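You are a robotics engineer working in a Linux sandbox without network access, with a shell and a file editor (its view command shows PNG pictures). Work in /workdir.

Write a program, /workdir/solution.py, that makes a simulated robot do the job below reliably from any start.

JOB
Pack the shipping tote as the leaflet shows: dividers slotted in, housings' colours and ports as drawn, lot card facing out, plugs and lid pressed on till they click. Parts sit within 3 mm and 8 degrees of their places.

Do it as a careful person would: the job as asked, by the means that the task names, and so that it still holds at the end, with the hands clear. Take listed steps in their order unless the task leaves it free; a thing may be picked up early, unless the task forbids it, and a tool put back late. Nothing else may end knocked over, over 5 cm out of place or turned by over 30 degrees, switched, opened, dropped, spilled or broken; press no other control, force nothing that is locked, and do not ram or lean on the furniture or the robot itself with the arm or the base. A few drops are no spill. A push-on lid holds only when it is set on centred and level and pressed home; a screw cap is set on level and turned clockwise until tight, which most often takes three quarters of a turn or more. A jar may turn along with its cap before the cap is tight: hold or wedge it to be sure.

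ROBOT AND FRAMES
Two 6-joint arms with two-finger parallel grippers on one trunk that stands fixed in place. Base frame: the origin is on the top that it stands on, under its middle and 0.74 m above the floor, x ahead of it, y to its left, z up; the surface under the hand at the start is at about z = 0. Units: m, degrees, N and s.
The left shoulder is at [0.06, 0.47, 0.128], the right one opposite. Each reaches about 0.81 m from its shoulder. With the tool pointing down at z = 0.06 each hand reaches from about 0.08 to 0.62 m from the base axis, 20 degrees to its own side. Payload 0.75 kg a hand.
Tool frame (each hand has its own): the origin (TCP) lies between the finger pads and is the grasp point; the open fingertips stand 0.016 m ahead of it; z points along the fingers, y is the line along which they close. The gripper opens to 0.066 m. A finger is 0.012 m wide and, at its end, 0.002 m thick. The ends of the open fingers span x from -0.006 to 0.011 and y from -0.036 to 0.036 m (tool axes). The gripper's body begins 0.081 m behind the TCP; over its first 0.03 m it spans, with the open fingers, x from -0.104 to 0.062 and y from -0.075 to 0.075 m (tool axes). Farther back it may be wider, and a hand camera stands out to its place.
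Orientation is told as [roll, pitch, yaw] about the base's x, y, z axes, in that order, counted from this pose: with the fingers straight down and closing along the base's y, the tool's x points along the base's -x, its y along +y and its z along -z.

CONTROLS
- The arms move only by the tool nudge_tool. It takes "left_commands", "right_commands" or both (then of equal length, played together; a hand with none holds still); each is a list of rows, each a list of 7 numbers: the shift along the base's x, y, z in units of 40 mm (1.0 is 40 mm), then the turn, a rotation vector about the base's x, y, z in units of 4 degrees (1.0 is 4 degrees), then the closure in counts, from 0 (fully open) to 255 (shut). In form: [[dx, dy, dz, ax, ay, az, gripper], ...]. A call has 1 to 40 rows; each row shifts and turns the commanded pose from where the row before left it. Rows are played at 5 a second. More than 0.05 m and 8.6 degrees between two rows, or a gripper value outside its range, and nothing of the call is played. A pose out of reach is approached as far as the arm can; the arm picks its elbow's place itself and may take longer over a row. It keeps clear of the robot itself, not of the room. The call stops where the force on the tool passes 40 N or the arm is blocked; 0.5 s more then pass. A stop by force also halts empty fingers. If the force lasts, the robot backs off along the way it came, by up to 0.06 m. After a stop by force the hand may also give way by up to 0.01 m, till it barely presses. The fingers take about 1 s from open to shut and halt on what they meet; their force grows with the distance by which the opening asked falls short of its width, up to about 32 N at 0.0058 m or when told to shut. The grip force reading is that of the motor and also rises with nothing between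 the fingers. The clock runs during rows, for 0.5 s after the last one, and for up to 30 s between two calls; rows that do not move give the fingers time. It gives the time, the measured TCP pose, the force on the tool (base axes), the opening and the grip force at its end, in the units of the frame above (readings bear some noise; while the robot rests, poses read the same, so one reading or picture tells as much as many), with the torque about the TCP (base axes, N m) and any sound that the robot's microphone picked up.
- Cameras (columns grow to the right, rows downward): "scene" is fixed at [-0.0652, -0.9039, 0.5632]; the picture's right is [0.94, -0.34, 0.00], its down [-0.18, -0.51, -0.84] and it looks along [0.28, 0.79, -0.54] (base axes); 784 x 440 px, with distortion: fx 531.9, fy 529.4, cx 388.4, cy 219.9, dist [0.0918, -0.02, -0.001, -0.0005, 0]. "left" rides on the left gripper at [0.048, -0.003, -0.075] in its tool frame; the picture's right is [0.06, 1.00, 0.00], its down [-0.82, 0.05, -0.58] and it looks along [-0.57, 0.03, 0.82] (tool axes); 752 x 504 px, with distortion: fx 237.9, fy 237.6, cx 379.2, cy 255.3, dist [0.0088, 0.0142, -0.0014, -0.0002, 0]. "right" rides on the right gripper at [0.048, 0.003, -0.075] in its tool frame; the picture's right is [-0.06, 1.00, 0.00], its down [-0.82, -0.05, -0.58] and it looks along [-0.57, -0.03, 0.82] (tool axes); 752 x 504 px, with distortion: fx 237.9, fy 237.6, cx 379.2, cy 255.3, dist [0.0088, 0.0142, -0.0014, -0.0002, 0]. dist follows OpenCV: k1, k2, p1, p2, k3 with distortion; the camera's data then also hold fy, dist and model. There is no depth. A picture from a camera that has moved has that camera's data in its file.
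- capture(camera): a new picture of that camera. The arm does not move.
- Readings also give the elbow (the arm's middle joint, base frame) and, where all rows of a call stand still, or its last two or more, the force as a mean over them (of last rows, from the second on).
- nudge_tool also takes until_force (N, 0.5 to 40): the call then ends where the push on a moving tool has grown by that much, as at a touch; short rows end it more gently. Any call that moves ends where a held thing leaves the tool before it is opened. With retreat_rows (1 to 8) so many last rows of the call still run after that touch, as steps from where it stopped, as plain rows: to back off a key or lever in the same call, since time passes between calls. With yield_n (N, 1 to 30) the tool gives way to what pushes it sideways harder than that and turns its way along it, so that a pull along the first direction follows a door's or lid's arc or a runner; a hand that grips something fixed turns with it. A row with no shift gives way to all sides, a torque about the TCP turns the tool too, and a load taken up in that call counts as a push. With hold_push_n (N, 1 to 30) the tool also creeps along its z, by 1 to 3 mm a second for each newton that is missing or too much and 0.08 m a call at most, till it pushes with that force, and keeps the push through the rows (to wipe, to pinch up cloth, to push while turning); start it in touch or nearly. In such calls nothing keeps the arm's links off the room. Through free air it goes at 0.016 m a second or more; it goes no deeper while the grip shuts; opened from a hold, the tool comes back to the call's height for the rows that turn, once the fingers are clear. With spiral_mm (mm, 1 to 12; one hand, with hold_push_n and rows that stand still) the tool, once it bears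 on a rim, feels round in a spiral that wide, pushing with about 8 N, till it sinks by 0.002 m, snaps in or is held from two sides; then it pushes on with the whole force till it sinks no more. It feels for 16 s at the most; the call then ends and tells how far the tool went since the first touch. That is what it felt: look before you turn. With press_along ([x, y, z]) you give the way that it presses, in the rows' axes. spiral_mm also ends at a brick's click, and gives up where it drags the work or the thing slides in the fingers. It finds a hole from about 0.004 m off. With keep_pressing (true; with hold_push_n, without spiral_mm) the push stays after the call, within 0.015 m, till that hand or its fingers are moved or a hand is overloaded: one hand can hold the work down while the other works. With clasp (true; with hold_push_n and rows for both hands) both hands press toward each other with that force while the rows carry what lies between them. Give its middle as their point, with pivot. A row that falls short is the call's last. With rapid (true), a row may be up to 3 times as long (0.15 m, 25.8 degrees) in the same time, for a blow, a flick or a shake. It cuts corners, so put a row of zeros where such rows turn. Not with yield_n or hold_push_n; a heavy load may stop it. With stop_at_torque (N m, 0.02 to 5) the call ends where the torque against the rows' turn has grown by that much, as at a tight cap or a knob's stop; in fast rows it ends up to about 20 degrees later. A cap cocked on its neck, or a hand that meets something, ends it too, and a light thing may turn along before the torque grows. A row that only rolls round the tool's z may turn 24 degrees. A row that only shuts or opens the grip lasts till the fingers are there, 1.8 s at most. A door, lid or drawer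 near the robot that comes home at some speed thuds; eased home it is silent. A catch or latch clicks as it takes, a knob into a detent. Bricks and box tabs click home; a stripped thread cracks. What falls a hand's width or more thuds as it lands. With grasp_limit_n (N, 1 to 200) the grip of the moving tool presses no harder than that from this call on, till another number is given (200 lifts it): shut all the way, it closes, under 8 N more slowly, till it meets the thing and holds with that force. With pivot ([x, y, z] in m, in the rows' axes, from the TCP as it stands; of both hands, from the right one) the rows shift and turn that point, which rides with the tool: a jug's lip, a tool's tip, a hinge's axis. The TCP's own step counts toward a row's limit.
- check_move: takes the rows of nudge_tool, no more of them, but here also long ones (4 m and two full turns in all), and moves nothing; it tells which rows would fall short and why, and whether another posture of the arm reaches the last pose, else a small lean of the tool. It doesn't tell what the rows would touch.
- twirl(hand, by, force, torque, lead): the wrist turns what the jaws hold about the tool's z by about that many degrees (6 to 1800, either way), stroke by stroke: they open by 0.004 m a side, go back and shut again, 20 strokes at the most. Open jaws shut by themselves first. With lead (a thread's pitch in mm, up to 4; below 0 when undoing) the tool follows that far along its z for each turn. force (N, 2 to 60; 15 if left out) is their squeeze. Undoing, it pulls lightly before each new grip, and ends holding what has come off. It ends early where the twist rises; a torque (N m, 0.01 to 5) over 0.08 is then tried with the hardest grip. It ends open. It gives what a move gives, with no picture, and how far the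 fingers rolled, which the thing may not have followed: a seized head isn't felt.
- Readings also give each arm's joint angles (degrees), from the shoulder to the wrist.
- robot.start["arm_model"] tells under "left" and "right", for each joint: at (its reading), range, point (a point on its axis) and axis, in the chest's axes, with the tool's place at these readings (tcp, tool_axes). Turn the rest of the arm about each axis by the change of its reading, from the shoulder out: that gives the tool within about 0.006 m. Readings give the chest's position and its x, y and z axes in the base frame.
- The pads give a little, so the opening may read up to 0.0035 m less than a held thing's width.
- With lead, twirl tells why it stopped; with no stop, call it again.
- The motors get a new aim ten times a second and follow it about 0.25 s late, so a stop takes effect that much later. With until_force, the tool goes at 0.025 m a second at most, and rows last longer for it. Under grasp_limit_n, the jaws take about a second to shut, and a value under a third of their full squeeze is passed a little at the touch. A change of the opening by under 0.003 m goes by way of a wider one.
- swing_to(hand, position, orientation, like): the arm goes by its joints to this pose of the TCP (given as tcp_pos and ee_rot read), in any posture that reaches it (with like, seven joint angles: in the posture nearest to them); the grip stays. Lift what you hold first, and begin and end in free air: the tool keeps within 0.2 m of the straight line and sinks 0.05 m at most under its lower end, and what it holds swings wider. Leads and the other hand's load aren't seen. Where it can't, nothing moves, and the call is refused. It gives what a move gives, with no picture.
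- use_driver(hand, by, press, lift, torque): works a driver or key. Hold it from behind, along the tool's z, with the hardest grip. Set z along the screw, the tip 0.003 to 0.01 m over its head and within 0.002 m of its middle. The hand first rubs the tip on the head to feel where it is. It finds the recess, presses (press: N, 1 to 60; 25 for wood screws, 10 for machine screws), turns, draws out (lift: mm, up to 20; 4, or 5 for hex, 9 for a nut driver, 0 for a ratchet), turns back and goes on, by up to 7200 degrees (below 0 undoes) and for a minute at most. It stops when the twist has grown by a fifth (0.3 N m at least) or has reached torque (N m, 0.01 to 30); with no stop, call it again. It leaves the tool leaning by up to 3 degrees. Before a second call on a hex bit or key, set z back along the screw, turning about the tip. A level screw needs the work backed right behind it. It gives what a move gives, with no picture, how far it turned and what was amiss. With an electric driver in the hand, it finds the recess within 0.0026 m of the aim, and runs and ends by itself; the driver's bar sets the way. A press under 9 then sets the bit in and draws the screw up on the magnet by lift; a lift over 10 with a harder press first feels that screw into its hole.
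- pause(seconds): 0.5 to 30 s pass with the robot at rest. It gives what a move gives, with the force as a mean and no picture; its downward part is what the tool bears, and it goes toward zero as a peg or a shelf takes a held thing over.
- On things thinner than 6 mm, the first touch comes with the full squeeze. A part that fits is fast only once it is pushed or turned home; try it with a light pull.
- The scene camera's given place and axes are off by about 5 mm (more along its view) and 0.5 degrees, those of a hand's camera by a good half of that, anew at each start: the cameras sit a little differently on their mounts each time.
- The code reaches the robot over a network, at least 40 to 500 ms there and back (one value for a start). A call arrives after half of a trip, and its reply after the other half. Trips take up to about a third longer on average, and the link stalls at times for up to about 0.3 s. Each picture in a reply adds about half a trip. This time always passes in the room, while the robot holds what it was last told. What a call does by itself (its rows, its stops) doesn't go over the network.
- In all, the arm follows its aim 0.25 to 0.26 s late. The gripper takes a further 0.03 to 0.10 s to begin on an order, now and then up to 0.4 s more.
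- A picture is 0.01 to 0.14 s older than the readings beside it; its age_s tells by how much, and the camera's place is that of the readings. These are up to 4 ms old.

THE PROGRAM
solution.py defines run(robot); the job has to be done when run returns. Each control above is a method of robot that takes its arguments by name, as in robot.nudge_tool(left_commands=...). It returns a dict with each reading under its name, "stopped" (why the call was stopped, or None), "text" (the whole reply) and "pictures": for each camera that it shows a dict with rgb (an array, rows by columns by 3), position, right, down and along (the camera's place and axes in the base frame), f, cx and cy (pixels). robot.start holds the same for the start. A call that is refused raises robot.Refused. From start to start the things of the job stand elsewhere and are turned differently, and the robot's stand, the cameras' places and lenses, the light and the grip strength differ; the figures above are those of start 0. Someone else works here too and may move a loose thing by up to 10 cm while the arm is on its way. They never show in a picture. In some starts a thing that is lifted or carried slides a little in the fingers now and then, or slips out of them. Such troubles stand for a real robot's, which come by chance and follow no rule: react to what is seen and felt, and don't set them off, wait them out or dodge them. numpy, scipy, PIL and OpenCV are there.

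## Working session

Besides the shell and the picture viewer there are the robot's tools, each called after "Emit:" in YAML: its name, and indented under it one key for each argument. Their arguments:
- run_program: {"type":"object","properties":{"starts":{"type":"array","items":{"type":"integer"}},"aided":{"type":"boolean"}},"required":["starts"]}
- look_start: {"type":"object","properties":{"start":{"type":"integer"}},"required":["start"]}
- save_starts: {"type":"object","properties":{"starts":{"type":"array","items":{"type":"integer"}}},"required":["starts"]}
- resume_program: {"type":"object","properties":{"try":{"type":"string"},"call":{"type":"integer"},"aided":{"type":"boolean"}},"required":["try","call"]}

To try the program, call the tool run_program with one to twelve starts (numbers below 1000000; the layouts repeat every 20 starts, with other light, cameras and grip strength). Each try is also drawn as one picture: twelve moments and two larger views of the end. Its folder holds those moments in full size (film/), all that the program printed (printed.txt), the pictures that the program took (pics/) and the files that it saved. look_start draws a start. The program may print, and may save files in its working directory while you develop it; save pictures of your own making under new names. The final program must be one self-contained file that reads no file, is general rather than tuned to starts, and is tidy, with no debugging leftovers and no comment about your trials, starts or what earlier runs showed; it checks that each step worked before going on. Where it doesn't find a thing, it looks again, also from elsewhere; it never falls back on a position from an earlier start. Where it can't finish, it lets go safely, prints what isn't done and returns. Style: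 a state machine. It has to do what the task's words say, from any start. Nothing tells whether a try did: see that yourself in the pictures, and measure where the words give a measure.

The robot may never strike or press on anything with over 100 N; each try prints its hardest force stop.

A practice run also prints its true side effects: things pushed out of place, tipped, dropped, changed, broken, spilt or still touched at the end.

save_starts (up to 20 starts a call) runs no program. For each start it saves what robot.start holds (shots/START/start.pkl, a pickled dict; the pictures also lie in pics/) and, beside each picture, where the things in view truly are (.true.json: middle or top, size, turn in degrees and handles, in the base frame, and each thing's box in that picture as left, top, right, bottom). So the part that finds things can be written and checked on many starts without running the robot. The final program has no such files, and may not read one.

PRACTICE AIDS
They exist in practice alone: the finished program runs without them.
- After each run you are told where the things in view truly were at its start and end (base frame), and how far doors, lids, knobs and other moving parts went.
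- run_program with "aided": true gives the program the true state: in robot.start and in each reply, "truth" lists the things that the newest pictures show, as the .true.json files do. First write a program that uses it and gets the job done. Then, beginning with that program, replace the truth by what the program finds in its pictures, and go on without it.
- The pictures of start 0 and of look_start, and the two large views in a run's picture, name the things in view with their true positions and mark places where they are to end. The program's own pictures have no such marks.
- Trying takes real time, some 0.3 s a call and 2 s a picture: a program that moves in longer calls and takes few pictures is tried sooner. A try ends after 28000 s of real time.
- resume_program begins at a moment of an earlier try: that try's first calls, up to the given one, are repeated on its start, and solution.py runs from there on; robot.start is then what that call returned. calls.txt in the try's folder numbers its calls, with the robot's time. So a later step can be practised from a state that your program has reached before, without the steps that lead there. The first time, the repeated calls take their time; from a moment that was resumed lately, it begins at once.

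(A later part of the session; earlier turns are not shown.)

Emit:
run_program:
  starts: [0,1,2,3,4,6]
  aided: true

```text
start 0: the program ran to its end; ended at 773 s after 426 calls; force stops 0; side effects: none; picture: runs/019_start0/film.png
truly, at the start (base frame, m): shipping tote middle [0.234, 0.033, 0.025], turned -97.0 degrees; long divider middle [0.235, 0.339, 0.021], turned -86.0 degrees; short divider middle [0.201, 0.336, 0.021], turned -86.0 degrees; short divider middle [0.167, 0.334, 0.021], turned -86.0 degrees; lot card middle [0.133, 0.331, 0.025], turned -86.0 degrees; valve housing middle [0.399, 0.082, 0.011], turned 151.0 degrees; valve housing middle [0.183, -0.396, 0.011], turned -156.0 degrees; valve housing middle [0.362, -0.169, 0.011], turned -44.0 degrees; valve housing middle [0.218, -0.501, 0.011], turned 100.0 degrees; valve housing middle [0.386, -0.016, 0.011], turned -40.0 degrees; valve housing middle [0.241, -0.197, 0.011], turned -161.0 degrees; port plug middle [0.09, -0.103, 0.011], turned -152.0 degrees; port plug middle [0.297, -0.277, 0.011], turned -121.0 degrees; port plug middle [0.401, -0.343, 0.011], turned 80.0 degrees; port plug middle [0.42, -0.124, 0.011], turned 31.0 degrees; port plug middle [0.42, -0.451, 0.011], turned 146.0 degrees
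truly, at the end (base frame, m): shipping tote middle [0.233, 0.035, 0.025], turned -97.0 degrees; long divider middle [0.242, 0.034, 0.025], turned -97.0 degrees; short divider middle [0.242, 0.059, 0.043], turned -46.0 degrees; short divider middle [0.246, 0.072, 0.025], turned 173.0 degrees; lot card middle [0.131, 0.331, 0.025], turned -86.0 degrees; valve housing middle [0.399, 0.082, 0.011], turned 151.0 degrees; valve housing middle [0.183, -0.396, 0.011], turned -156.0 degrees; valve housing middle [0.362, -0.169, 0.011], turned -44.0 degrees; valve housing middle [0.218, -0.501, 0.011], turned 100.0 degrees; valve housing middle [0.386, -0.016, 0.011], turned -40.0 degrees; valve housing middle [0.241, -0.197, 0.011], turned -161.0 degrees; port plug middle [0.09, -0.103, 0.011], turned -152.0 degrees; port plug middle [0.297, -0.277, 0.011], turned -121.0 degrees; port plug middle [0.401, -0.343, 0.011], turned 80.0 degrees; port plug middle [0.42, -0.124, 0.011], turned 31.0 degrees; port plug middle [0.42, -0.451, 0.011], turned 146.0 degrees
Not done: short divider, lot card

start 1: the program ran to its end; ended at 464 s after 227 calls; force stops 0; side effects: none; picture: runs/019_start1/film.png
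truly, at the start (base frame, m): shipping tote middle [0.285, 0.075, 0.025], turned 120.0 degrees; long divider middle [0.239, 0.353, 0.021], turned -58.0 degrees; short divider middle [0.21, 0.335, 0.021], turned -58.0 degrees; short divider middle [0.181, 0.317, 0.021], turned -58.0 degrees; lot card middle [0.152, 0.3, 0.025], turned -58.0 degrees; valve housing middle [0.147, -0.336, 0.011], turned -109.0 degrees; valve housing middle [0.258, -0.46, 0.011], turned -168.0 degrees; valve housing middle [0.332, -0.288, 0.011], turned -168.0 degrees; valve housing middle [0.54, -0.326, 0.011], turned 138.0 degrees; valve housing middle [0.079, -0.143, 0.011], turned 71.0 degrees; valve housing middle [0.1, -0.055, 0.011], turned 137.0 degrees; port plug middle [0.31, -0.181, 0.011], turned 31.0 degrees; port plug middle [0.243, -0.103, 0.011], turned 13.0 degrees; port plug middle [0.417, -0.152, 0.011], turned 85.0 degrees; port plug middle [0.294, -0.131, 0.011], turned -138.0 degrees; port plug middle [0.142, -0.252, 0.011], turned 169.0 degrees
truly, at the end (base frame, m): shipping tote middle [0.31, -0.427, 0.044], turned -15.0 degrees; long divider middle [0.493, -0.497, 0.016], turned -109.0 degrees; short divider middle [0.204, 0.345, 0.021], turned -58.0 degrees; short divider middle [0.181, 0.317, 0.021], turned -58.0 degrees; lot card middle [0.152, 0.3, 0.025], turned -58.0 degrees; valve housing middle [0.147, -0.336, 0.011], turned -109.0 degrees; valve housing middle [0.259, -0.46, 0.011], turned -169.0 degrees; valve housing middle [0.332, -0.288, 0.011], turned -168.0 degrees; valve housing middle [0.54, -0.326, 0.011], turned 138.0 degrees; valve housing middle [0.079, -0.143, 0.011], turned 71.0 degrees; valve housing middle [0.1, -0.055, 0.011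], turned 137.0 degrees; port plug middle [0.31, -0.181, 0.011], turned 31.0 degrees; port plug middle [0.243, -0.103, 0.011], turned 13.0 degrees; port plug middle [0.417, -0.152, 0.011], turned 85.0 degrees; port plug middle [0.294, -0.131, 0.011], turned -138.0 degrees; port plug middle [0.142, -0.252, 0.011], turned 169.0 degrees
Not done: long divider, short divider, short divider, lot card

start 2: the program ran to its end; ended at 632 s after 360 calls; force stops 0; side effects: none; picture: runs/019_start2/film.png
truly, at the start (base frame, m): shipping tote middle [0.341, 0.058, 0.025], turned -84.0 degrees; long divider middle [0.365, 0.378, 0.021], turned -83.0 degrees; short divider middle [0.332, 0.374, 0.021], turned -83.0 degrees; short divider middle [0.298, 0.37, 0.021], turned -83.0 degrees; lot card middle [0.264, 0.366, 0.025], turned -83.0 degrees; valve housing middle [0.366, -0.139, 0.011], turned 147.0 degrees; valve housing middle [0.494, -0.281, 0.011], turned -122.0 degrees; valve housing middle [0.475, -0.018, 0.011], turned 53.0 degrees; valve housing middle [0.383, -0.501, 0.011], turned -82.0 degrees; valve housing middle [0.253, -0.245, 0.011], turned -49.0 degrees; valve housing middle [0.417, -0.284, 0.011], turned -175.0 degrees; port plug middle [0.354, -0.259, 0.011], turned 77.0 degrees; port plug middle [0.199, -0.059, 0.011], turned -173.0 degrees; port plug middle [0.544, -0.358, 0.011], turned 132.0 degrees; port plug middle [0.315, -0.204, 0.011], turned -28.0 degrees; port plug middle [0.295, -0.136, 0.011], turned -32.0 degrees
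truly, at the end (base frame, m): shipping tote middle [0.29, 0.111, 0.025], turned -85.0 degrees; long divider middle [0.299, 0.113, 0.025], turned -85.0 degrees; short divider middle [0.33, 0.374, 0.021], turned -84.0 degrees; short divider middle [0.323, 0.293, 0.002], turned 2.0 degrees; lot card middle [0.263, 0.367, 0.025], turned -84.0 degrees; valve housing middle [0.366, -0.139, 0.011], turned 147.0 degrees; valve housing middle [0.494, -0.281, 0.011], turned -122.0 degrees; valve housing middle [0.475, -0.018, 0.011], turned 53.0 degrees; valve housing middle [0.383, -0.501, 0.011], turned -82.0 degrees; valve housing middle [0.253, -0.245, 0.011], turned -49.0 degrees; valve housing middle [0.417, -0.284, 0.011], turned -175.0 degrees; port plug middle [0.354, -0.259, 0.011], turned 77.0 degrees; port plug middle [0.199, -0.059, 0.011], turned -173.0 degrees; port plug middle [0.544, -0.358, 0.011], turned 132.0 degrees; port plug middle [0.315, -0.204, 0.011], turned -28.0 degrees; port plug middle [0.295, -0.136, 0.011], turned -32.0 degrees
Not done: short divider, short divider, lot card

start 3: the program ran to its end; ended at 382 s after 243 calls; force stops 1, the hardest at 40 N; side effects: st long is still touched; picture: runs/019_start3/film.png
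truly, at the start (base frame, m): shipping tote middle [0.31, 0.083, 0.025], turned -89.0 degrees; long divider middle [0.279, 0.337, 0.021], turned -115.0 degrees; short divider middle [0.249, 0.352, 0.021], turned -115.0 degrees; short divider middle [0.218, 0.366, 0.021], turned -115.0 degrees; lot card middle [0.187, 0.381, 0.025], turned -115.0 degrees; valve housing middle [0.113, -0.035, 0.011], turned 127.0 degrees; valve housing middle [0.496, -0.469, 0.011], turned 58.0 degrees; valve housing middle [0.346, -0.152, 0.011], turned 9.0 degrees; valve housing middle [0.156, -0.343, 0.011], turned 141.0 degrees; valve housing middle [0.454, 0.01, 0.011], turned -103.0 degrees; valve housing middle [0.154, -0.137, 0.011], turned 91.0 degrees; port plug middle [0.297, -0.241, 0.011], turned 78.0 degrees; port plug middle [0.486, -0.178, 0.011], turned 64.0 degrees; port plug middle [0.378, -0.212, 0.011], turned 129.0 degrees; port plug middle [0.326, -0.077, 0.011], turned -138.0 degrees; port plug middle [0.381, -0.299, 0.011], turned -93.0 degrees
truly, at the end (base frame, m): shipping tote middle [0.31, 0.094, 0.025], turned -90.0 degrees; long divider middle [0.299, 0.434, 0.139], turned -171.0 degrees; short divider middle [0.248, 0.352, 0.021], turned -115.0 degrees; valve housing middle [0.113, -0.035, 0.011], turned 127.0 degrees; valve housing middle [0.496, -0.469, 0.011], turned 58.0 degrees; valve housing middle [0.346, -0.152, 0.011], turned 9.0 degrees; valve housing middle [0.156, -0.343, 0.011], turned 141.0 degrees; valve housing middle [0.454, 0.01, 0.011], turned -103.0 degrees; valve housing middle [0.154, -0.137, 0.011], turned 91.0 degrees; port plug middle [0.297, -0.241, 0.011], turned 78.0 degrees; port plug middle [0.486, -0.178, 0.011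], turned 64.0 degrees; port plug middle [0.378, -0.212, 0.011], turned 129.0 degrees; port plug middle [0.326, -0.077, 0.011], turned -138.0 degrees; port plug middle [0.381, -0.299, 0.011], turned -93.0 degrees; port plug middle [0.251, -0.38, 0.011], turned 44.0 degrees; tote lid middle [0.451, 0.456, 0.014], turned 70.0 degrees
Not done: long divider, short divider, short divider, lot card

start 4: the program ran to its end; ended at 578 s after 317 calls; force stops 1, the hardest at 44 N; side effects: none; picture: runs/019_start4/film.png
truly, at the start (base frame, m): shipping tote middle [0.316, 0.008, 0.025], turned 77.0 degrees; long divider middle [0.31, 0.307, 0.021], turned -104.0 degrees; short divider middle [0.277, 0.316, 0.021], turned -104.0 degrees; short divider middle [0.244, 0.324, 0.021], turned -104.0 degrees; lot card middle [0.211, 0.333, 0.025], turned -104.0 degrees; valve housing middle [0.284, -0.229, 0.011], turned -70.0 degrees; valve housing middle [0.029, -0.319, 0.011], turned 176.0 degrees; valve housing middle [0.346, -0.214, 0.011], turned 104.0 degrees; valve housing middle [0.329, -0.331, 0.011], turned -10.0 degrees; valve housing middle [0.1, -0.163, 0.011], turned -155.0 degrees; valve housing middle [0.54, -0.484, 0.011], turned -105.0 degrees; port plug middle [0.179, -0.219, 0.011], turned 175.0 degrees; port plug middle [0.162, -0.07, 0.011], turned -32.0 degrees; port plug middle [0.396, -0.321, 0.011], turned 37.0 degrees; port plug middle [0.465, -0.461, 0.011], turned -122.0 degrees; port plug middle [0.104, -0.027, 0.011], turned 20.0 degrees
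truly, at the end (base frame, m): shipping tote middle [0.315, 0.012, 0.025], turned 78.0 degrees; long divider middle [0.306, 0.014, 0.025], turned -102.0 degrees; short divider middle [0.314, 0.05, 0.025], turned -12.0 degrees; short divider middle [0.297, -0.023, 0.025], turned -13.0 degrees; lot card middle [0.262, 0.168, 0.001], turned 158.0 degrees; valve housing middle [0.284, -0.229, 0.011], turned -70.0 degrees; valve housing middle [0.029, -0.319, 0.011], turned 176.0 degrees; valve housing middle [0.346, -0.214, 0.011], turned 104.0 degrees; valve housing middle [0.329, -0.331, 0.011], turned -10.0 degrees; valve housing middle [0.1, -0.163, 0.011], turned -155.0 degrees; valve housing middle [0.54, -0.484, 0.011], turned -105.0 degrees; port plug middle [0.179, -0.219, 0.011], turned 175.0 degrees; port plug middle [0.162, -0.07, 0.011], turned -32.0 degrees; port plug middle [0.396, -0.321, 0.011], turned 37.0 degrees; port plug middle [0.465, -0.461, 0.011], turned -122.0 degrees; port plug middle [0.104, -0.027, 0.011], turned 20.0 degrees
Not done: lot card

start 6: the program ran to its end; ended at 1777 s after 917 calls; force stops 0; side effects: none; picture: runs/019_start6/film.png
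truly, at the start (base frame, m): shipping tote middle [0.268, 0.027, 0.025], turned -102.0 degrees; long divider middle [0.217, 0.311, 0.021], turned -76.0 degrees; short divider middle [0.184, 0.303, 0.021], turned -76.0 degrees; short divider middle [0.151, 0.294, 0.021], turned -76.0 degrees; lot card middle [0.118, 0.286, 0.025], turned -76.0 degrees; valve housing middle [0.417, -0.008, 0.011], turned 47.0 degrees; valve housing middle [0.265, -0.252, 0.011], turned -11.0 degrees; valve housing middle [0.323, -0.181, 0.011], turned 48.0 degrees; valve housing middle [0.242, -0.32, 0.011], turned -82.0 degrees; valve housing middle [0.099, -0.096, 0.011], turned 60.0 degrees; valve housing middle [0.078, -0.184, 0.011], turned -138.0 degrees; port plug middle [0.292, -0.541, 0.011], turned -174.0 degrees; port plug middle [0.422, -0.186, 0.011], turned 43.0 degrees; port plug middle [0.519, -0.313, 0.011], turned -13.0 degrees; port plug middle [0.15, -0.14, 0.011], turned 2.0 degrees; port plug middle [0.323, -0.351, 0.011], turned -30.0 degrees
truly, at the end (base frame, m): shipping tote middle [0.264, 0.022, 0.025], turned -101.0 degrees; long divider middle [0.272, 0.019, 0.025], turned -101.0 degrees; short divider middle [0.28, 0.057, 0.027], turned -11.0 degrees; short divider middle [0.244, 0.061, 0.011], turned 76.0 degrees; lot card middle [0.115, 0.286, 0.025], turned -76.0 degrees; valve housing middle [0.417, -0.008, 0.011], turned 47.0 degrees; valve housing middle [0.265, -0.252, 0.011], turned -11.0 degrees; valve housing middle [0.323, -0.181, 0.011], turned 48.0 degrees; valve housing middle [0.242, -0.32, 0.011], turned -82.0 degrees; valve housing middle [0.099, -0.096, 0.011], turned 60.0 degrees; valve housing middle [0.078, -0.184, 0.011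], turned -138.0 degrees; port plug middle [0.292, -0.541, 0.011], turned -174.0 degrees; port plug middle [0.422, -0.186, 0.011], turned 43.0 degrees; port plug middle [0.519, -0.313, 0.011], turned -13.0 degrees; port plug middle [0.15, -0.14, 0.011], turned 2.0 degrees; port plug middle [0.323, -0.351, 0.011], turned -30.0 degrees
CRASH
```

View /workdir/start0/pics/000_scene.png

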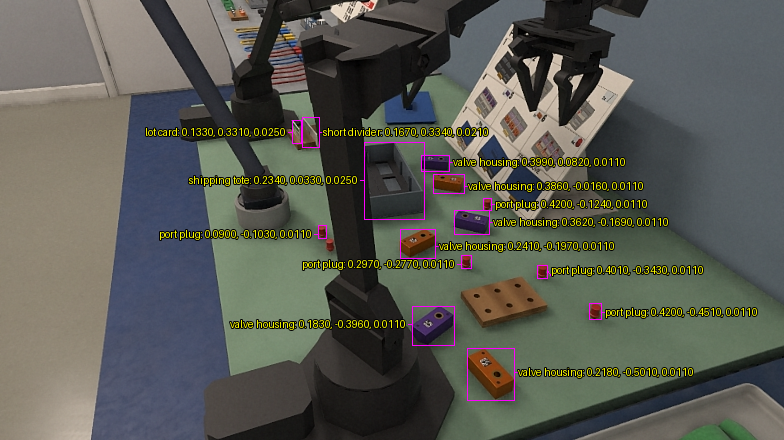

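```bash
cd /workdir && ./ev 019_start{0,1,2,3,4,6}; tail -12 runs/019_start6/log.txt; cat dev/rp.py
```

```text
== 019_start0

50 t=86 longL c0.2 l0: <62 drop 0.2> [63 insert: the long divider slipped out of the fing] EX79+ longL 
113 t=182 shorL c0.0 l0: <124 drop 0.7> [125 insert: the short divider slipped out of the fin] EX133+ 
133 t=214 shorR c8.6 l44 PASS FALLEN: <155 carry INSERT l 0.4> S ok 
181 t=294 shorL c0.0 l0: <193 drop 0.6> [194 insert: the short divider slipped out of the fin] EX202+ 
242 t=399 shorL c1.8 l15: [243 pick: the left arm was stopped: it fell short] 
245 t=407 shorL c1.8 l15: m!247 
422 t=763 shorL c1.5 l15: m!424 [426 Not done: short divider, lot card]
== 019_start1

52 t=92 longL c0.0 l0: <61 drop 0.6> [62 insert: the long divider slipped out of the fing] EX70+ 
70 t=121 longL c8.3 l44 PASS FALLEN: <91 carry INSERT r 0.6> s114 s132 s154 h!157 [157 insert: the tote is not where it was] [192 recover: the tote is not in sight] [226 recover: the tote is not in sight] [227 leave: the long divider slipped out of the finge] [227 Not done: long divider, short divider, short div]
== 019_start2

50 t=76 longL c0.0 l0: <59 drop 0.4> [60 insert: the long divider slipped out of the fing] EX76- EX84+ longL 
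116 t=176 shorL c0.1 l0: <126 drop 0.6> [127 insert: the short divider slipped out of the fin] EX137- EX145+ <145 drag [-0.9 15. ]> m!147 EX153+ 
153 t=240 shorL c2.3 l0: m!157 EX196- <196 noplan> <358 drag [-14.9 47.7]> [359 drag: the left arm was stopped: it fell short] [360 Not done: short divider, short divider, lot card]
== 019_start3

56 t=85 longL c0.1 l0: <66 drop 0.4> [67 insert: the long divider slipped out of the fing] EX77+ 
77 t=115 longL c8.7 l46 PASS FALLEN: <99 carry INSERT r 1.2> [101 insert: the right arm was stopped: it fell short] <104 carry INSERT r 1.2> s130 [133 insert: the tote is not where it was] <137 carry HAND_OVER r 14.7> <153 carry INSERT l 8.8> h!158 h!161 h!167 s174 h!177 h!186 s191 h!194 h!207 s210 h!213 h!225 s228 h!231 [241 insert: the left arm was stopped: stopped in row] [243 Not done: long divider, short divider, short div]
== 019_start4

50 t=92 longL c0.1 l0: <61 drop 0.1> [62 insert: the long divider slipped out of the fing] EX72+ longL 
107 t=186 shorL c0.1 l0: <119 drop 0.4> [120 insert: the short divider slipped out of the fin] EX128+ shorL 
163 t=279 shorL c7.0 l45 PASS FALLEN: <175 drop 0.2> [176 hand_over: the short divider slipped out of the ] EX184+ 
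184 t=319 shorL c7.2 l45 PASS FALLEN: <206 carry INSERT r 0.1> S ok <263 drag [-30.3 7.5]> EX279+ <287 drag [-30.2 8.1]> [293 drag: the left arm was stopped: stopped in row 6] <295 drag [-30.3 7.6]> m!299 EX305+ 
305 t=552 lotL c2.0 l15: <315 drop 0.5> [316 insert: the lot card slipped out of the fingers] [317 leave: the lot card slipped out of the fingers] [317 Not done: lot card]
== 019_start6

50 t=77 longL c0.0 l0: <62 drop 0.3> [63 insert: the long divider slipped out of the fing] EX73+ 
73 t=109 longL c7.9 l45 PASS FALLEN: <94 carry INSERT r 0.0> S ok 
118 t=176 shorL c0.0 l0: <128 drop 0.6> [129 insert: the short divider slipped out of the fin] EX137+ 
137 t=204 shorL c0.0 l0: s165 s177 s191 S ok <280 drag [-5.6 13.9]> [281 drag: the left arm was stopped: it fell short] <283 drag [-5.6 13.9]> m!285 EX291- EX917+ 917 Traceback (most recent call last):
 IndexError: list index out of range
 [917 CRASH IndexError('list index out of range')]
917 Traceback (most recent call last):
  File "solution.py", line 2258, in run
    state = getattr(self, state.name.lower())()
  File "solution.py", line 2428, in g
    r=f(s,*a,**k)
  File "solution.py", line 2300, in choose
    _, self.part, _, self.place = options[0]
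                                  ~~~~~~~^^^
IndexError: list index out of range

917 PRINT CRASH IndexError('list index out of range')
917 cpu 169
"""Offline replay of a recorded run."""
import sys,pickle,glob,re,io,cv2,numpy as np
sys.path[:0]=['/workdir/dev','/workdir']
def recs(run):
    f=open(f'/workdir/runs/{run}/rec.pkl','rb');L=[]
    while True:
        try: L.append(pickle.load(f))
        except EOFError: return L
def picfiles(run):
    return sorted(glob.glob(f'/workdir/runs/{run}/pics/*.png'),key=lambda f:int(f.split('/')[-1].split('_')[0]))
class End(BaseException): pass
class Replay:
    class Refused(Exception): pass
    def __init__(s,run,out=None,until=10**9):
        s.L=recs(run);s.n=0;s.out=out or sys.stdout;s.until=until;s.t=0
        F=picfiles(run);s.F=[f for f in F if '/000_' not in f];s.k=0
        s.start=s.L[0][2]
        for c,p in s.start['pictures'].items(): p['rgb']=cv2.imread(f'/workdir/runs/{run}/pics/000_{c}.png')[:,:,::-1]
    def __getattr__(s,m):
        def f(**k):
            if s.n+1>=len(s.L) or s.n>=s.until: raise End()
            s.n+=1;mm,kk,r=s.L[s.n]
            if mm!=m or (m=='capture' and kk!=k): print('DIVERGED at',s.n,m,mm);raise End()
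            r=dict(r);r['pictures']={c:dict(p) for c,p in r['pictures'].items()};s.t=r.get('time_s',s.t)
            if m=='capture':
                for c,p in r['pictures'].items():
                    assert s.F[s.k].endswith(c+'.png'),(s.F[s.k],c);p['rgb']=cv2.imread(s.F[s.k])[:,:,::-1];s.k+=1
            return r
        return f
def load(path='/workdir/solution.py'):
    import types
    m=types.ModuleType('sol');sys.modules['sol']=m;exec(compile(open(path).read(),path,'exec'),m.__dict__)
    m.VIEWS={}
    i=m.View.__init__
    def init(s,p,*a,**k): i(s,p,*a,**k);s.rgb=p['rgb'];s.n=m.G['r'].n;m.VIEWS[s.n]=s if m.KEEP(s.n) else None
    m.View.__init__=init;m.KEEP=lambda n:True
    return m
def replay(m,run,until=10**9,out=None):
    m.VIEWS.clear();r=Replay(run,out or io.StringIO(),until)
    try: m.run(r)
    except End: pass
    return m.G.get('p')
def gam(a,g=0.7): return (255*(a/255.)**g).astype(np.uint8)
def show(m,v,things=(),s=1,g=.7,dim=True):
    im=gam(np.ascontiguousarray(v.rgb[:,:,::-1]),g)
    if dim: im[v.free==0]=im[v.free==0]//3*2
    im=cv2.resize(im,None,fx=s,fy=s,interpolation=cv2.INTER_CUBIC)
    for t in things:
        pose=t.pose;seen,outward=v._visible(t.shape.edges,pose,[(None,b) for b in t.shape.solids]+list(getattr(t,'screens',[])))
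        if len(seen)<2: continue
        at=seen['at'];P=lambda x:v.project(m.apply(pose,x));px=P(at);n=m.unit(P(at+1e-5*seen['run'])-px)[:,::-1]*(1,-1)
        n*=np.sign(((P(at+1e-5*outward)-px)*n).sum(1))[:,None]
        gaps,found=v._match(seen,px,n,np.full(len(px),2.5))
        for p,gp,f in zip(px,gaps,found):
            cv2.circle(im,tuple((((p+.5)*s-.5)*16).astype(int).tolist()),14 if s<2 else 24,(0,0,255) if not f else (0,255,0) if abs(gp)<1.1 else (0,255,255) if gp>0 else (255,128,0),-1,cv2.LINE_AA,4)
    return im
def zoom(m,v,things,out=420,margin=15,g=.7,on=None):
    px=np.clip(v.project(things[0].corners if on is None else on),0,v.size);c=(px.min(0)+px.max(0))/2;r=(px.max(0)-px.min(0)).max()/2+margin;s=min(out/(2*r),6)
    im=show(m,v,things,s,g);return cv2.getRectSubPix(im,(out,out),tuple(((c+.5)*s).tolist()))
from mont import mont
def fits(run,ns,out=330,path=None,m=None,tote=False,margin=15):
    "zoomed pictures of the part fits made at these calls"
    m=m or load(path or f'/workdir/runs/{run}/solution.py');m.KEEP=lambda n:False;ims=[];lab=[];f=m.View.fit
    def g(v,edges,guess,cov,screens=(),*a,**k):
        r=f(v,edges,guess,cov,screens,*a,**k)
        sh=[s for s in m.PARTS+((m.TOTE,) if tote else ()) if s.edges is edges]
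        if v.n in ns and sh:
            t=m.Thing(sh[0],r.pose);t.screens=screens;ims.append(zoom(m,v,[t],out,margin));lab.append('%d %.2f'%(v.n,r.share))
        return r
    m.View.fit=g
    try: replay(m,run,max(ns))
    except m.Trouble: pass
    m.View.fit=f
    return ims,lab
def pic(run,n):
    L=recs(run);F=[f for f in picfiles(run) if '/000_' not in f];assert L[n][0]=='capture'
    return gam(cv2.imread(F[sum(l[0]=='capture' for l in L[:n])]))
def truth(L,n,*names,ymax=0.2):
    return ' | '.join('%s %s y%d t%d z%s'%(t['name'].split()[0],np.rint(np.array(t['centre'])*1e3).astype(int),t['yaw'],t['tilt'],np.rint(np.array(t['foot_top_z'])*1e3).astype(int)) for t in L[n][2].get('truth',[]) if any(x in t["name"] for x in names) and t["centre"][1]<ymax)
def loadrun(run,new=False):
    "the run's own program, or the present source with the run's dev part"
    s=open(f'/workdir/runs/{run}/solution.py').read().replace("'unsure'*t.unsure","'unsure'*bool(t.unsure)")
    if new: s=open('/workdir/dev/core.py').read()+s[s.index('import pickle as _pk'):]
    open('/tmp/sol_%s.py'%run,'w').write(s);return load('/tmp/sol_%s.py'%run)
```

```bash
cd /workdir && ./lt 019_start1 70 158 long ship | cut -c1-170
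```

```text
70 remember long(310,207,2 y125 FALLEN) ## T [285 75 25] y120
70 EXAMINE [274.2 88.8 85.1] long(310,207,2 y125 FALLEN)
70 CHOOSE t=121 long(310,207,2 y125 FALLEN) [0. 0.] left cost 8.3 lean 44 RELAY PASS
72 measure left 0.97 142 [-1. 0.2 -0.4 -0.1 -0.1 -0.1]
74 measure left 0.98 177 [-0.1 -0.3 0.1 -0. 0. 0.1]
79 grip 30.8
82 held left 0.97 178 [1. -0.1 -0.1 -1.1 -0.2 0.3] ## T [285 75 25] y120 | long [147 -11 107] y-149 t47 z[68 146]
84 held right 0.98 61 [0. 0.9 0. -0.1 -0. 0.1] ## T [285 75 25] y120 | long [147 -10 106] y-149 t47 z[67 145]
87 held right 0.88 90 [-0. 0.4 -0. 0.2 0. -0.3] ## T [285 75 25] y120 | long [147 -10 105] y-149 t47 z[66 144]
89 grip 2.0 ## T [285 75 25] y120 | long [146 -9 106] y-150 t47 z[65 147]
91 NOTE carry INSERT r 0.6 ## T [285 75 25] y120 | long [146 -8 106] y-149 t48 z[67 145]
93 at [0.8 3.2 60.2 1.7 0.3 0.6] F [-2. -4.2 -0.3] w1.7 ## T [285 75 25] y120 | long [273 71 81] y-59 t2 z[65 97]
95 held left 0.97 102 [0.5 -0.4 -3. 1. -1.1 -1.] ## T [285 75 25] y120 | long [274 71 81] y-59 t2 z[65 97]
96 held right 0.67 91 [0. 0.5 -0. -1. 0. 0.9]
97 at [-1.3 -1.9 45.6 0.3 0.3 -0.1] F [1.5 2.1 -0.2] w1.7 ## T [285 75 25] y120 | long [277 71 70] y-60 t1 z[52 88]
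98 held left 0.98 107 [2.7 1.3 0.7 0.5 0.6 -0.1]
99 held right 0.68 88 [0. -1.2 0. -0.5 -0. 0.1]
100 at [0.3 -0.2 46. -0.4 -0.1 0.] F [2.5 5.7 -0.7] w1.7 ## T [285 75 25] y120 | long [277 68 69] y-60 t0 z[53 85]
101 at [1.1 -2. 46.7 -3.8 -0.4 13.3] F [0.7 1.3 -0.8] w1.7 ## T [285 75 25] y120 | long [278 69 70] y-47 t4 z[54 87]
102 at [-0.2 -1.4 40.5 -3.3 -0.2 13.6] F [-1.8 -2.2 0.2] w1.7 ## T [285 75 25] y120 | long [278 68 64] y-46 t3 z[47 80]
103 at [-0.6 -1.2 39.3 -3.2 -0.2 13.6] F [-0.8 -1.1 -0.1] w1.7 ## T [285 75 25] y120 | long [278 67 62] y-46 t3 z[46 79]
104 at [0. 1.5 36. 0.6 0. -0.5] F [0.3 0.7 0.8] w1.7 ## T [286 74 25] y120 | long [275 67 59] y-60 t1 z[43 76]
105 held left 0.91 99 [-0. 1. 0.4 0.9 -0.2 -0.2]
106 held right 0.69 91 [0. -1.1 0. -0.6 0. 0.2]
107 at [1.6 -1.6 34.4 -0.5 0.3 0.4] F [0.4 1.1 -0.3] w1.7 ## T [286 74 25] y120 | long [277 68 58] y-60 t1 z[41 75]
108 at [-0.5 0.2 32.2 0. 0.8 -0.2] F [1.5 4.3 1.1] w1.7 ## T [286 72 25] y120 | long [277 66 55] y-61 t1 z[37 73]
109 at [0.6 -0.6 39.5 -0.5 0.3 -0.3] F [2.2 4.5 0.2] w1.7 ## T [286 72 25] y120 | long [277 67 63] y-60 t1 z[46 80]
110 at [0.2 -0.5 35.5 -0.6 0.2 0.4] F [-0.6 1.3 0.5] w1.7 ## T [286 72 25] y120 | long [277 67 59] y-60 t1 z[42 76]
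111 at [-0.8 0.3 33.1 -0.1 0.5 0.2] F [-1.3 -2.1 0.] w1.7 ## T [286 72 25] y120 | long [277 66 56] y-60 t1 z[39 74]
112 at [-0.8 -0.5 30.2 0.1 0.7 0.2] F [0. 0.1 1.6] w1.7 ## T [286 71 25] y120 | long [277 66 53] y-60 t1 z[35 71]
113 at [-0.7 -0.8 29.8 0.1 0.7 0.2] F [0. -0.5 1.3] w1.7 ## T [286 71 25] y120 | long [278 66 53] y-60 t1 z[35 71]
114 at [-0.5 -0.4 29.5 0.1 0.7 0.3] F [-1.3 -2.1 0.9] w1.7 ## T [286 71 25] y120 | long [278 66 53] y-60 t1 z[35 70]
114 SEAT False {'feel': False}
115 at [-0.7 1.7 42.6 0.7 0.6 -0.1] F [0.9 2.6 -1.1] w1.7 ## T [285 71 25] y120 | long [276 65 66] y-60 t1 z[48 83]
116 held left 0.98 107 [-0.2 1.2 0.1 0.5 0. -0.2]
117 held right 0.67 84 [0. -1.1 0. -0.3 -0. 0.1] ## T [285 71 25] y120 | long [276 65 66] y-60 t1 z[49 84]
118 at [-1.1 -0.7 46.4 -0.8 0.2 -0.3] F [3. 5.1 0.1] w1.7 ## T [285 71 25] y120 | long [277 62 70] y-60 t1 z[53 86]
119 at [0.2 0.2 46.8 -0.7 -0.1 0.] F [0.8 1.9 -0.9] w1.7 ## T [285 71 25] y120 | long [276 63 70] y-60 t1 z[54 86]
120 at [2.8 -1.1 49. -4.2 -0.5 13.6] F [1.3 4.2 -0.4] w1.7 ## T [285 71 25] y120 | long [276 65 72] y-46 t4 z[56 88]
121 at [0.8 0.9 36.2 -3. -0. 13.9] F [-1.3 -1.5 -0.3] w1.7 ## T [285 71 25] y120 | long [275 63 59] y-46 t3 z[42 76]
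122 at [0.4 2.7 34.8 0.5 0.5 0.2] F [-1. -2.8 -0.3] w1.7 ## T [286 70 25] y120 | long [274 62 58] y-59 t1 z[40 75]
123 held left 0.88 94 [0.4 1. 0.6 0.9 -0.4 -0.2]
124 held right 0.71 100 [0. -1.2 0. -0.5 0. 0.4]
125 at [2.7 0.2 33.3 0.1 -0.1 0.] F [0.4 -0.1 1.9] w1.7 ## T [287 71 25] y119 | long [275 64 56] y-60 t1 z[39 73]
126 at [1.3 -0.6 37.7 -0.4 0.2 -0.1] F [0.3 3. -1.5] w1.7 ## T [288 71 25] y119 | long [276 63 60] y-60 t1 z[43 78]
127 at [-0.2 0.1 34.3 -0.4 0.5 0.] F [0.8 3.8 0.] w1.7 ## T [289 69 25] y119 | long [276 62 57] y-60 t1 z[39 75]
128 at [-0.4 0.2 33.4 -0.4 0.5 -0.1] F [0.8 2.5 1.2] w1.7 ## T [289 69 25] y119 | long [277 62 56] y-60 t1 z[38 74]
129 at [-1.2 0.4 31.9 -0.2 0.7 -0.] F [0.6 0.3 2.9] w1.7 ## T [289 68 25] y119 | long [277 61 55] y-60 t1 z[36 73]
130 at [-0.9 0.6 28.7 0.1 1. 0.1] F [-0.2 1.7 4.1] w1.7 ## T [289 68 25] y119 | long [277 61 51] y-60 t3 z[30 73]
131 at [-0.3 0.1 23.8 -0.2 0.9 -0.] F [-0.3 2.4 6.1] w1.7 {'push': 6, } ## T [289 68 25] y119 | long [277 61 47] y-60 t5 z[20 73]
132 at [-0.3 0.1 23.8 -0.2 0.9 -0.] F [-2.2 -3.3 -1.4] w1.7 ## T [289 68 25] y119 | long [277 61 47] y-60 t6 z[20 73]
132 SEAT False {'feel': False}
133 at [-0.7 -1.3 41.4 0.6 0.2 -0.1] F [-0.7 1.2 -2.] w1.7 ## T [290 68 25] y119 | long [278 61 64] y-60 t5 z[39 89]
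134 held left 0.93 104 [1. 0.5 0.7 0.7 4.9 0.2]
135 held right 0.70 102 [-0. -0.9 0. -0.5 0. 1.6] ## T [290 68 25] y119 | long [279 61 65] y-60 t5 z[39 90]
136 at [-0.7 -1.3 46.6 -0.4 0.5 -0.] F [2.3 4.5 0.2] w1.7 ## T [290 68 25] y119 | long [282 60 69] y-61 t3 z[49 90]
137 at [0.8 -1. 47.3 -0.4 0.1 0.1] F [1.8 4.6 -0.7] w1.7 ## T [290 68 25] y119 | long [281 61 70] y-61 t2 z[50 90]
138 at [0.5 -2.6 47.4 -4.3 -0.2 13.6] F [0.1 0.9 -1.2] w1.7 ## T [290 68 25] y119 | long [283 61 70] y-48 t5 z[49 91]
139 at [0.6 -3.1 48.4 -4.3 -0.2 13.1] F [-0.5 -1. -1.6] w1.7 ## T [290 68 25] y119 | long [283 62 71] y-49 t5 z[50 92]
140 at [0.3 -2.8 39.9 -3.8 0. 12.9] F [-0.7 -0.6 -0.4] w1.7 ## T [290 68 25] y119 | long [283 61 63] y-49 t5 z[42 83]
141 at [-0. -1.1 36.8 -3.6 0.2 13.2] F [-0.5 1.4 1.9] w1.7 ## T [290 68 25] y119 | long [282 60 59] y-48 t5 z[37 82]
142 at [-1.7 2.6 36.1 1. 0.6 -0.7] F [-1.5 -2.9 -0.8] w1.7 ## T [290 68 25] y119 | long [280 57 59] y-62 t4 z[36 82]
143 at [-2. 1.2 35.9 0.7 0.7 -0.3] F [-1.4 -1.9 0.] w1.7 ## T [290 68 25] y119 | long [281 58 59] y-62 t4 z[36 82]
144 held left 0.92 102 [-0.9 0.7 0.7 0.4 2.1 -1.]
145 held right 0.69 92 [-0. -0.8 0. -0.6 0. 0.7]
146 at [-0.2 -1.3 39.1 -0.5 0.6 -0.3] F [2.2 3.8 1.1] w1.7 ## T [290 68 25] y119 | long [282 61 62] y-62 t2 z[41 82]
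147 at [-0.1 -0.4 37.5 -0.4 0.4 -0.] F [-1.3 0. 1.3] w1.7 ## T [289 68 25] y119 | long [281 60 60] y-61 t4 z[37 82]
148 at [-0.2 -0.3 37.2 -0.4 0.4 0.] F [-1.9 -1.1 3.2] w1.7 ## T [289 68 25] y119 | long [281 60 59] y-61 t4 z[37 82]
149 at [0.2 0.2 31.1 0.1 0.5 -0.] F [0.6 -1.4 4.2] w1.7 ## T [289 67 25] y119 | long [281 60 54] y-61 t6 z[25 82]
150 at [0.6 0.2 29.7 0. 0.4 0.] F [0.3 1.7 3.9] w1.7 ## T [289 67 25] y119 | long [281 60 52] y-61 t7 z[22 82]
151 at [-0.1 1.1 26.8 0.4 0.7 0.1] F [-1.9 -2. 2.4] w1.7 ## T [288 66 25] y120 | long [280 59 49] y-61 t9 z[16 82]
152 at [0.3 0.3 22.7 0.3 0.6 -0.] F [-1.1 -1. 6.6] w1.7 {'push': 6, } ## T [288 66 25] y120 | long [281 59 45] y-61 t11 z[9 82]
153 TEXT ['the right tool went since the first touch: [0.0005, 0.0005, -0.0044]'] ## T [287 63 25] y118 | long [281 60 41] y-61 t8 z[9 73]
153 at [1.3 -0.8 18.2 -0.1 -0.6 0.4] F [0.3 0.8 8.] w1.7 {'push': 6, , 'spiral_mm': 3}
154 at [2.1 -1.9 18.5 -0.4 -0.8 0.] F [0.6 2. 3.3] w1.7 ## T [288 64 25] y118 | long [282 61 41] y-61 t8 z[9 73]
154 SEAT False {'feel': True}
155 at [1.9 0.4 36.4 0.5 0.6 -0.4] F [0.2 -0.4 -5.5] w1.7 ## T [286 63 43] y118 t2 z[13 72] | long [280 60 59] y-61 t10 z[24 94]
156 tote left FAIL 0.18 63 ## T [286 63 43] y118 t2 z[13 72] | long [280 60 60] y-61 t10 z[25 94]
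156 tote left FAIL 0.19 67
156 tote left FAIL 0.18 66
156 held left 0.77 92 [-1.5 0.4 1.2 0.5 9.5 0.1]
157 tote right FAIL 0.13 20 ## T [286 63 43] y117 t2 z[14 73] | long [280 61 60] y-61 t10 z[25 95]
157 tote right FAIL 0.14 21
157 tote right FAIL 0.14 21
157 held right 0.29 38 [-0. 0.4 -0. -0.1 0. 0.5] FAIL
157 PRINT insert: the tote is not where it was
158 at [0.1 1.9 92.6 1.3 4.9 -3.9] F [0.3 0.6 -5.1] w1.7 ## T [286 63 98] y117 t2 z[68 128] | long [280 60 115] y-62 t10 z[81 150]
```

```bash
cd /workdir && cat mont.py; rm -f v/m.png; python3 - <<'E'
import sys;sys.path.insert(0,'dev')
from rp import *
ims,lab=fits('019_start1',[105,106],out=600)
print(lab)
mont(ims[-2:],'v/m.png',2,lab[-2:]) if False else cv2.imwrite('v/m.png',np.hstack([ims[0],ims[-1]]))
E
```

```text
import cv2,numpy as np,sys
def mont(files,cols,out,scale=1.0,labels=None):
    ims=[cv2.imread(f) if isinstance(f,str) else f for f in files]
    ims=[cv2.resize(i,None,fx=scale,fy=scale,interpolation=cv2.INTER_AREA if scale<1 else cv2.INTER_CUBIC) for i in ims]
    h=max(i.shape[0] for i in ims);w=max(i.shape[1] for i in ims)
    rows=(len(ims)+cols-1)//cols
    M=np.zeros((rows*h,cols*w,3),np.uint8)
    for k,i in enumerate(ims):
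        i=i.copy()
        if labels: cv2.putText(i,str(labels[k]),(5,18),0,0.6,(0,255,255),2)
        M[(k//cols)*h:(k//cols)*h+i.shape[0],(k%cols)*w:(k%cols)*w+i.shape[1]]=i
    cv2.imwrite(out,M)
['105 0.90', '105 0.91', '106 0.69']
```

View /workdir/v/m.png

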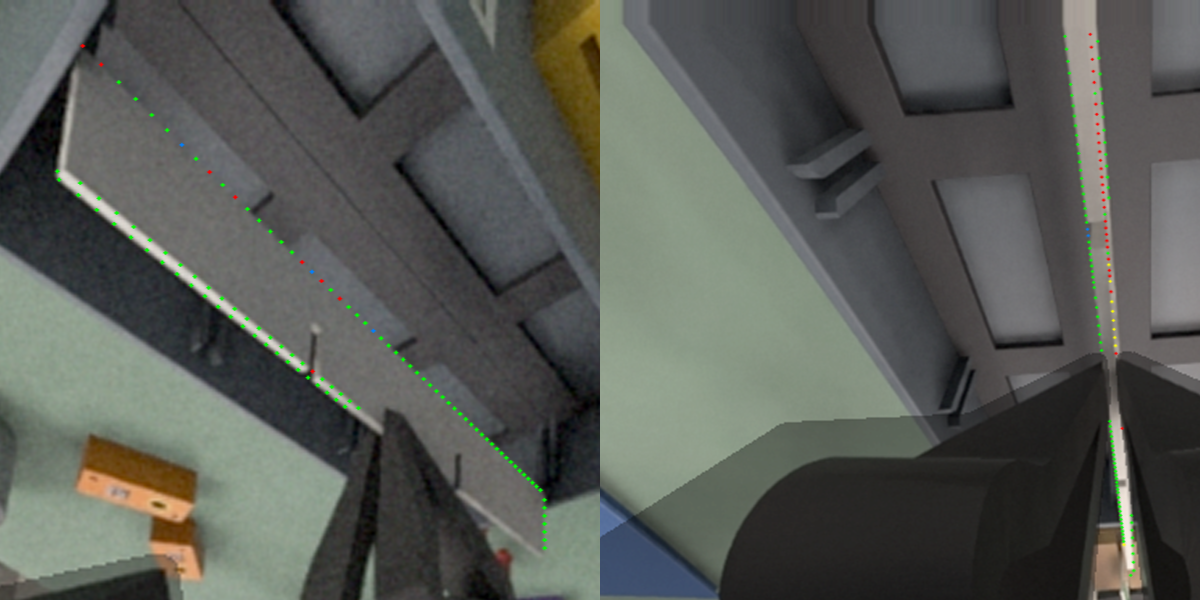

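```bash
cd /workdir && grep -h "TEXT" runs/019_start*/log.txt | grep -v "first touch" | cut -c1-330; rm -f v/m.png; python3 - <<'E'
import sys;sys.path.insert(0,'dev')
from rp import *
ims=[]
for r,n in (('019_start1',96),('019_start1',106),('019_start6',99),('019_start3',109)):
    L=recs(r)
    while L[n][0]!='capture' or L[n][1]['camera']!='right': n+=1
    p=pic(r,n);ims.append(cv2.resize(p[0:330,325:405],None,fx=4,fy=2,interpolation=cv2.INTER_CUBIC));print(n)
cv2.imwrite('v/m.png',np.hstack(ims))
E
```

```text
243    TEXT ["left hand out of reach, approached as far as the arm can: row 13 (row 13: the arm would meet the robot's body; short by 0.005 m and 0.0 degrees)"]
165    TEXT ['heard: thud']
227    TEXT ['stopped in row 23 (right hand): the held thing left the tool; the commanded pose is now the measured one']
359    TEXT ["left hand out of reach, approached as far as the arm can: row 15 (row 15: the arm would meet the robot's body; short by 0.017 m and 7.0 degrees)"]
101    TEXT ['right hand out of reach, approached as far as the arm can: row 36 (row 36: the arm is stretched; short by 0.003 m and 4.0 degrees)']
241    TEXT ['stopped in row 5 (left hand): the force on the tool passed its limit at 40 N (the readings are from after the stop); the commanded pose is now the measured one']
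293    TEXT ['stopped in row 6 (left hand): the force on the tool passed its limit at 44 N (the readings are from after the stop); the commanded pose is now the measured one']
281    TEXT ["left hand out of reach, approached as far as the arm can: row 18 (row 18: the arm would meet the robot's body; short by 0.011 m and 6.0 degrees)"]
96
106
99
109
```

View /workdir/v/m.png

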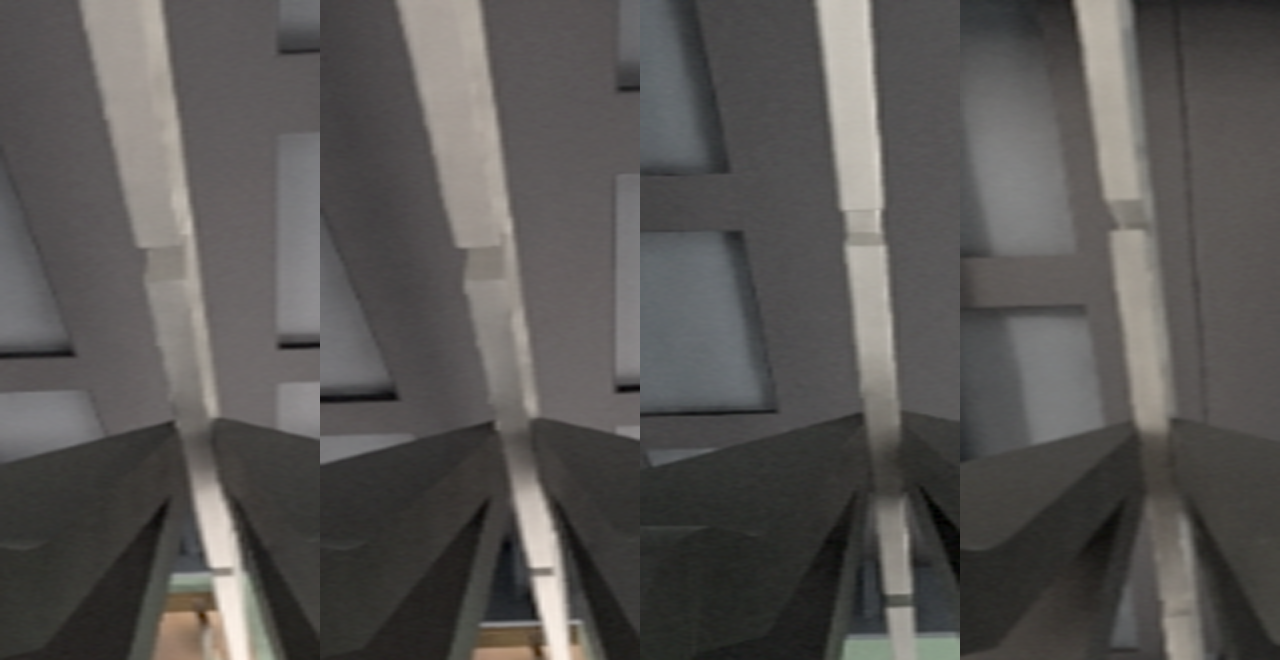

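```bash
cd /workdir && cat > dev/h1.py <<'E'
import sys;sys.path.insert(0,'dev')
from rp import *
for run,n in [a.split(':') for a in sys.argv[1:]]:
    m=loadrun(run);m.KEEP=lambda n:False
    f=m.Handler.measure_held
    def g(s,arm,viewer,view):
        r=f(s,arm,viewer,view);h=arm.held.pose;i=m.inverse(h)
        print(view.n,arm.held.shape.name[:4],viewer.name[0],arm.name[0],'%.2f'%m.G['fit'][0].share,'tip',m.apply(i,m.FINGERTIP)*1e3,'cam',m.apply(i,arm.mount[:3,3])[1]*1e3//.1/10,'n',h[:3,1][[0,2]]*57.3)
        return r
    m.Handler.measure_held=g
    p=replay(m,run,int(n));print([a.mount[:3,3]*1e3 for a in p.scene.arms])
E
python3 dev/h1.py 019_start1:125 019_start6:110 019_start3:135
```

```text
82 long l l 0.97 tip [53.4 -0.3 15.9] cam 91.7 n [  4.9 -57.1]
84 long r l 0.98 tip [53.4 -1.3 15.9] cam 90.6 n [  4.8 -57.1]
87 long r l 0.88 tip [53.4 -1.3 15.9] cam 90.7 n [  5.1 -57.1]
95 long l r 0.97 tip [ 2.7  0.9 22.6] cam 5.4 n [-1.2 -0.7]
96 long r r 0.67 tip [ 2.7 -0.1 22.6] cam 4.1 n [-0.1  0.1]
98 long l r 0.98 tip [-0.3 -1.2 21.9] cam 3.5 n [-0.3 -0.3]
99 long r r 0.68 tip [-0.3 -0.1 21.9] cam 4.0 n [-0.2  0.1]
105 long l r 0.91 tip [-0.1 -1.  21.7] cam 3.6 n [-0.4 -0.3]
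106 long r r 0.69 tip [-0.1 -0.1 21.7] cam 4.0 n [-0.1  0.2]
116 long l r 0.98 tip [ 0.1 -1.1 21.6] cam 3.4 n [-0.4 -0.3]
117 long r r 0.67 tip [ 0.1 -0.1 21.6] cam 4.1 n [-0.2  0. ]
123 long l r 0.88 tip [-0.  -1.1 21.3] cam 3.5 n [-0.4 -0.4]
124 long r r 0.71 tip [-0.  -0.1 21.3] cam 4.2 n [0.1 0. ]
[array([ 48.4,  -2.7, -72.5]), array([ 49.1,   4.4, -74.8])]
83 long l l 0.96 tip [-54.4  -0.3  15.9] cam 91.6 n [ -0.2 -57.3]
85 long r l 0.95 tip [-54.4   0.3  15.9] cam 92.1 n [ -0.3 -57.3]
89 long r l 0.91 tip [-54.4   0.3  15.9] cam 92.2 n [ -0.3 -57.3]
98 long l r 1.00 tip [-0.9 -0.3 19.2] cam -0.5 n [-0.5  0.1]
99 long r r 0.94 tip [-0.9 -0.1 19.2] cam 0.1 n [-0.2 -0. ]
101 long l r 1.00 tip [-1.4 -0.3 19.6] cam -0.7 n [-0.5  0.2]
102 long r r 0.92 tip [-1.4 -0.1 19.6] cam 0.0 n [-0.2  0.1]
107 long l r 1.00 tip [-1.3 -0.2 19.5] cam -0.7 n [-0.6  0.2]
108 long r r 0.94 tip [-1.3 -0.  19.5] cam -0.2 n [-0.3  0.2]
[array([ 52.5,  -2. , -76.2]), array([ 48.6,   0.4, -75.9])]
87 long l l 0.96 tip [-25.8   0.4  15.9] cam -98.7 n [-9.5 56.5]
89 long r l 0.78 tip [-25.8   0.6  15.9] cam -98.4 n [-9.2 56.6]
95 long r l 0.72 tip [-25.8  -0.3  15.9] cam -99.3 n [-9.2 56.6]
108 long l r 0.98 tip [-3.1  2.7 23. ] cam 8.8 n [ 1.  -0.3]
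109 long r r 0.89 tip [-3.1  0.2 23.1] cam 3.1 n [-0.5  0.9]
111 long l r 0.99 tip [-3.   1.3 25.5] cam 5.3 n [-0.1  0.5]
112 long r r 0.86 tip [-3.   0.3 25.6] cam 3.5 n [-0.4  0.8]
118 long l r 0.99 tip [-3.   0.8 26.3] cam 4.2 n [-0.3  0.7]
119 long r r 0.86 tip [-3.   0.3 26.3] cam 3.5 n [-0.4  0.8]
132 long l r 0.91 tip [-6.4  0.4 25.8] cam 1.8 n [-2.   1.1]
133 long r r 0.84 tip [-6.4  0.4 25.8] cam 3.2 n [-0.2  1.1]
[array([ 50. ,  -3.7, -76.6]), array([ 49.2,   4.8, -74.6])]
```

```bash
cd /workdir && ./lg 019_start1 93 124 | grep tote; rm -f v/m.png; python3 - <<'E'
import sys;sys.path.insert(0,'dev')
from rp import *
m=loadrun('019_start1');m.KEEP=lambda n:n==99
p=replay(m,'019_start1',99);v=m.VIEWS[99]
a=p.scene.arms[1]
cv2.imwrite('v/m.png',show(m,v,[m.Thing(m.TOTE,p.scene.tote),a.held.within(a.tool)],1.6))
E
```

```text
 95 tote left 0.88 256 [-1. 0.1 0.2 0. 0.1 -0.1]
 96 tote right 0.99 140 [ 0.6 1.3 0.4 0. -0.1 0. ]
 98 tote left 0.79 274 [-0. -0. 0.1 0. -0. -0. ]
 99 tote right 1.00 135 [-0.5 0.3 0.1 -0. 0. -0. ]
105 tote left 0.80 276 [-1.2 0.2 0. 0. 0. -0.2]
106 tote right 1.00 146 [-0.2 0.3 0. -0.1 0. 0. ]
116 tote left 0.80 287 [-2.5 2. 0. 0. 0. 0.4]
117 tote right 0.99 139 [-0.2 -0. 0.1 -0.1 -0. 0. ]
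123 tote left 0.80 284 [-0.6 0.5 0. 0. 0. -0.2]
124 tote right 1.00 147 [-0.3 -0.3 -0.1 -0.1 0. 0. ]
```

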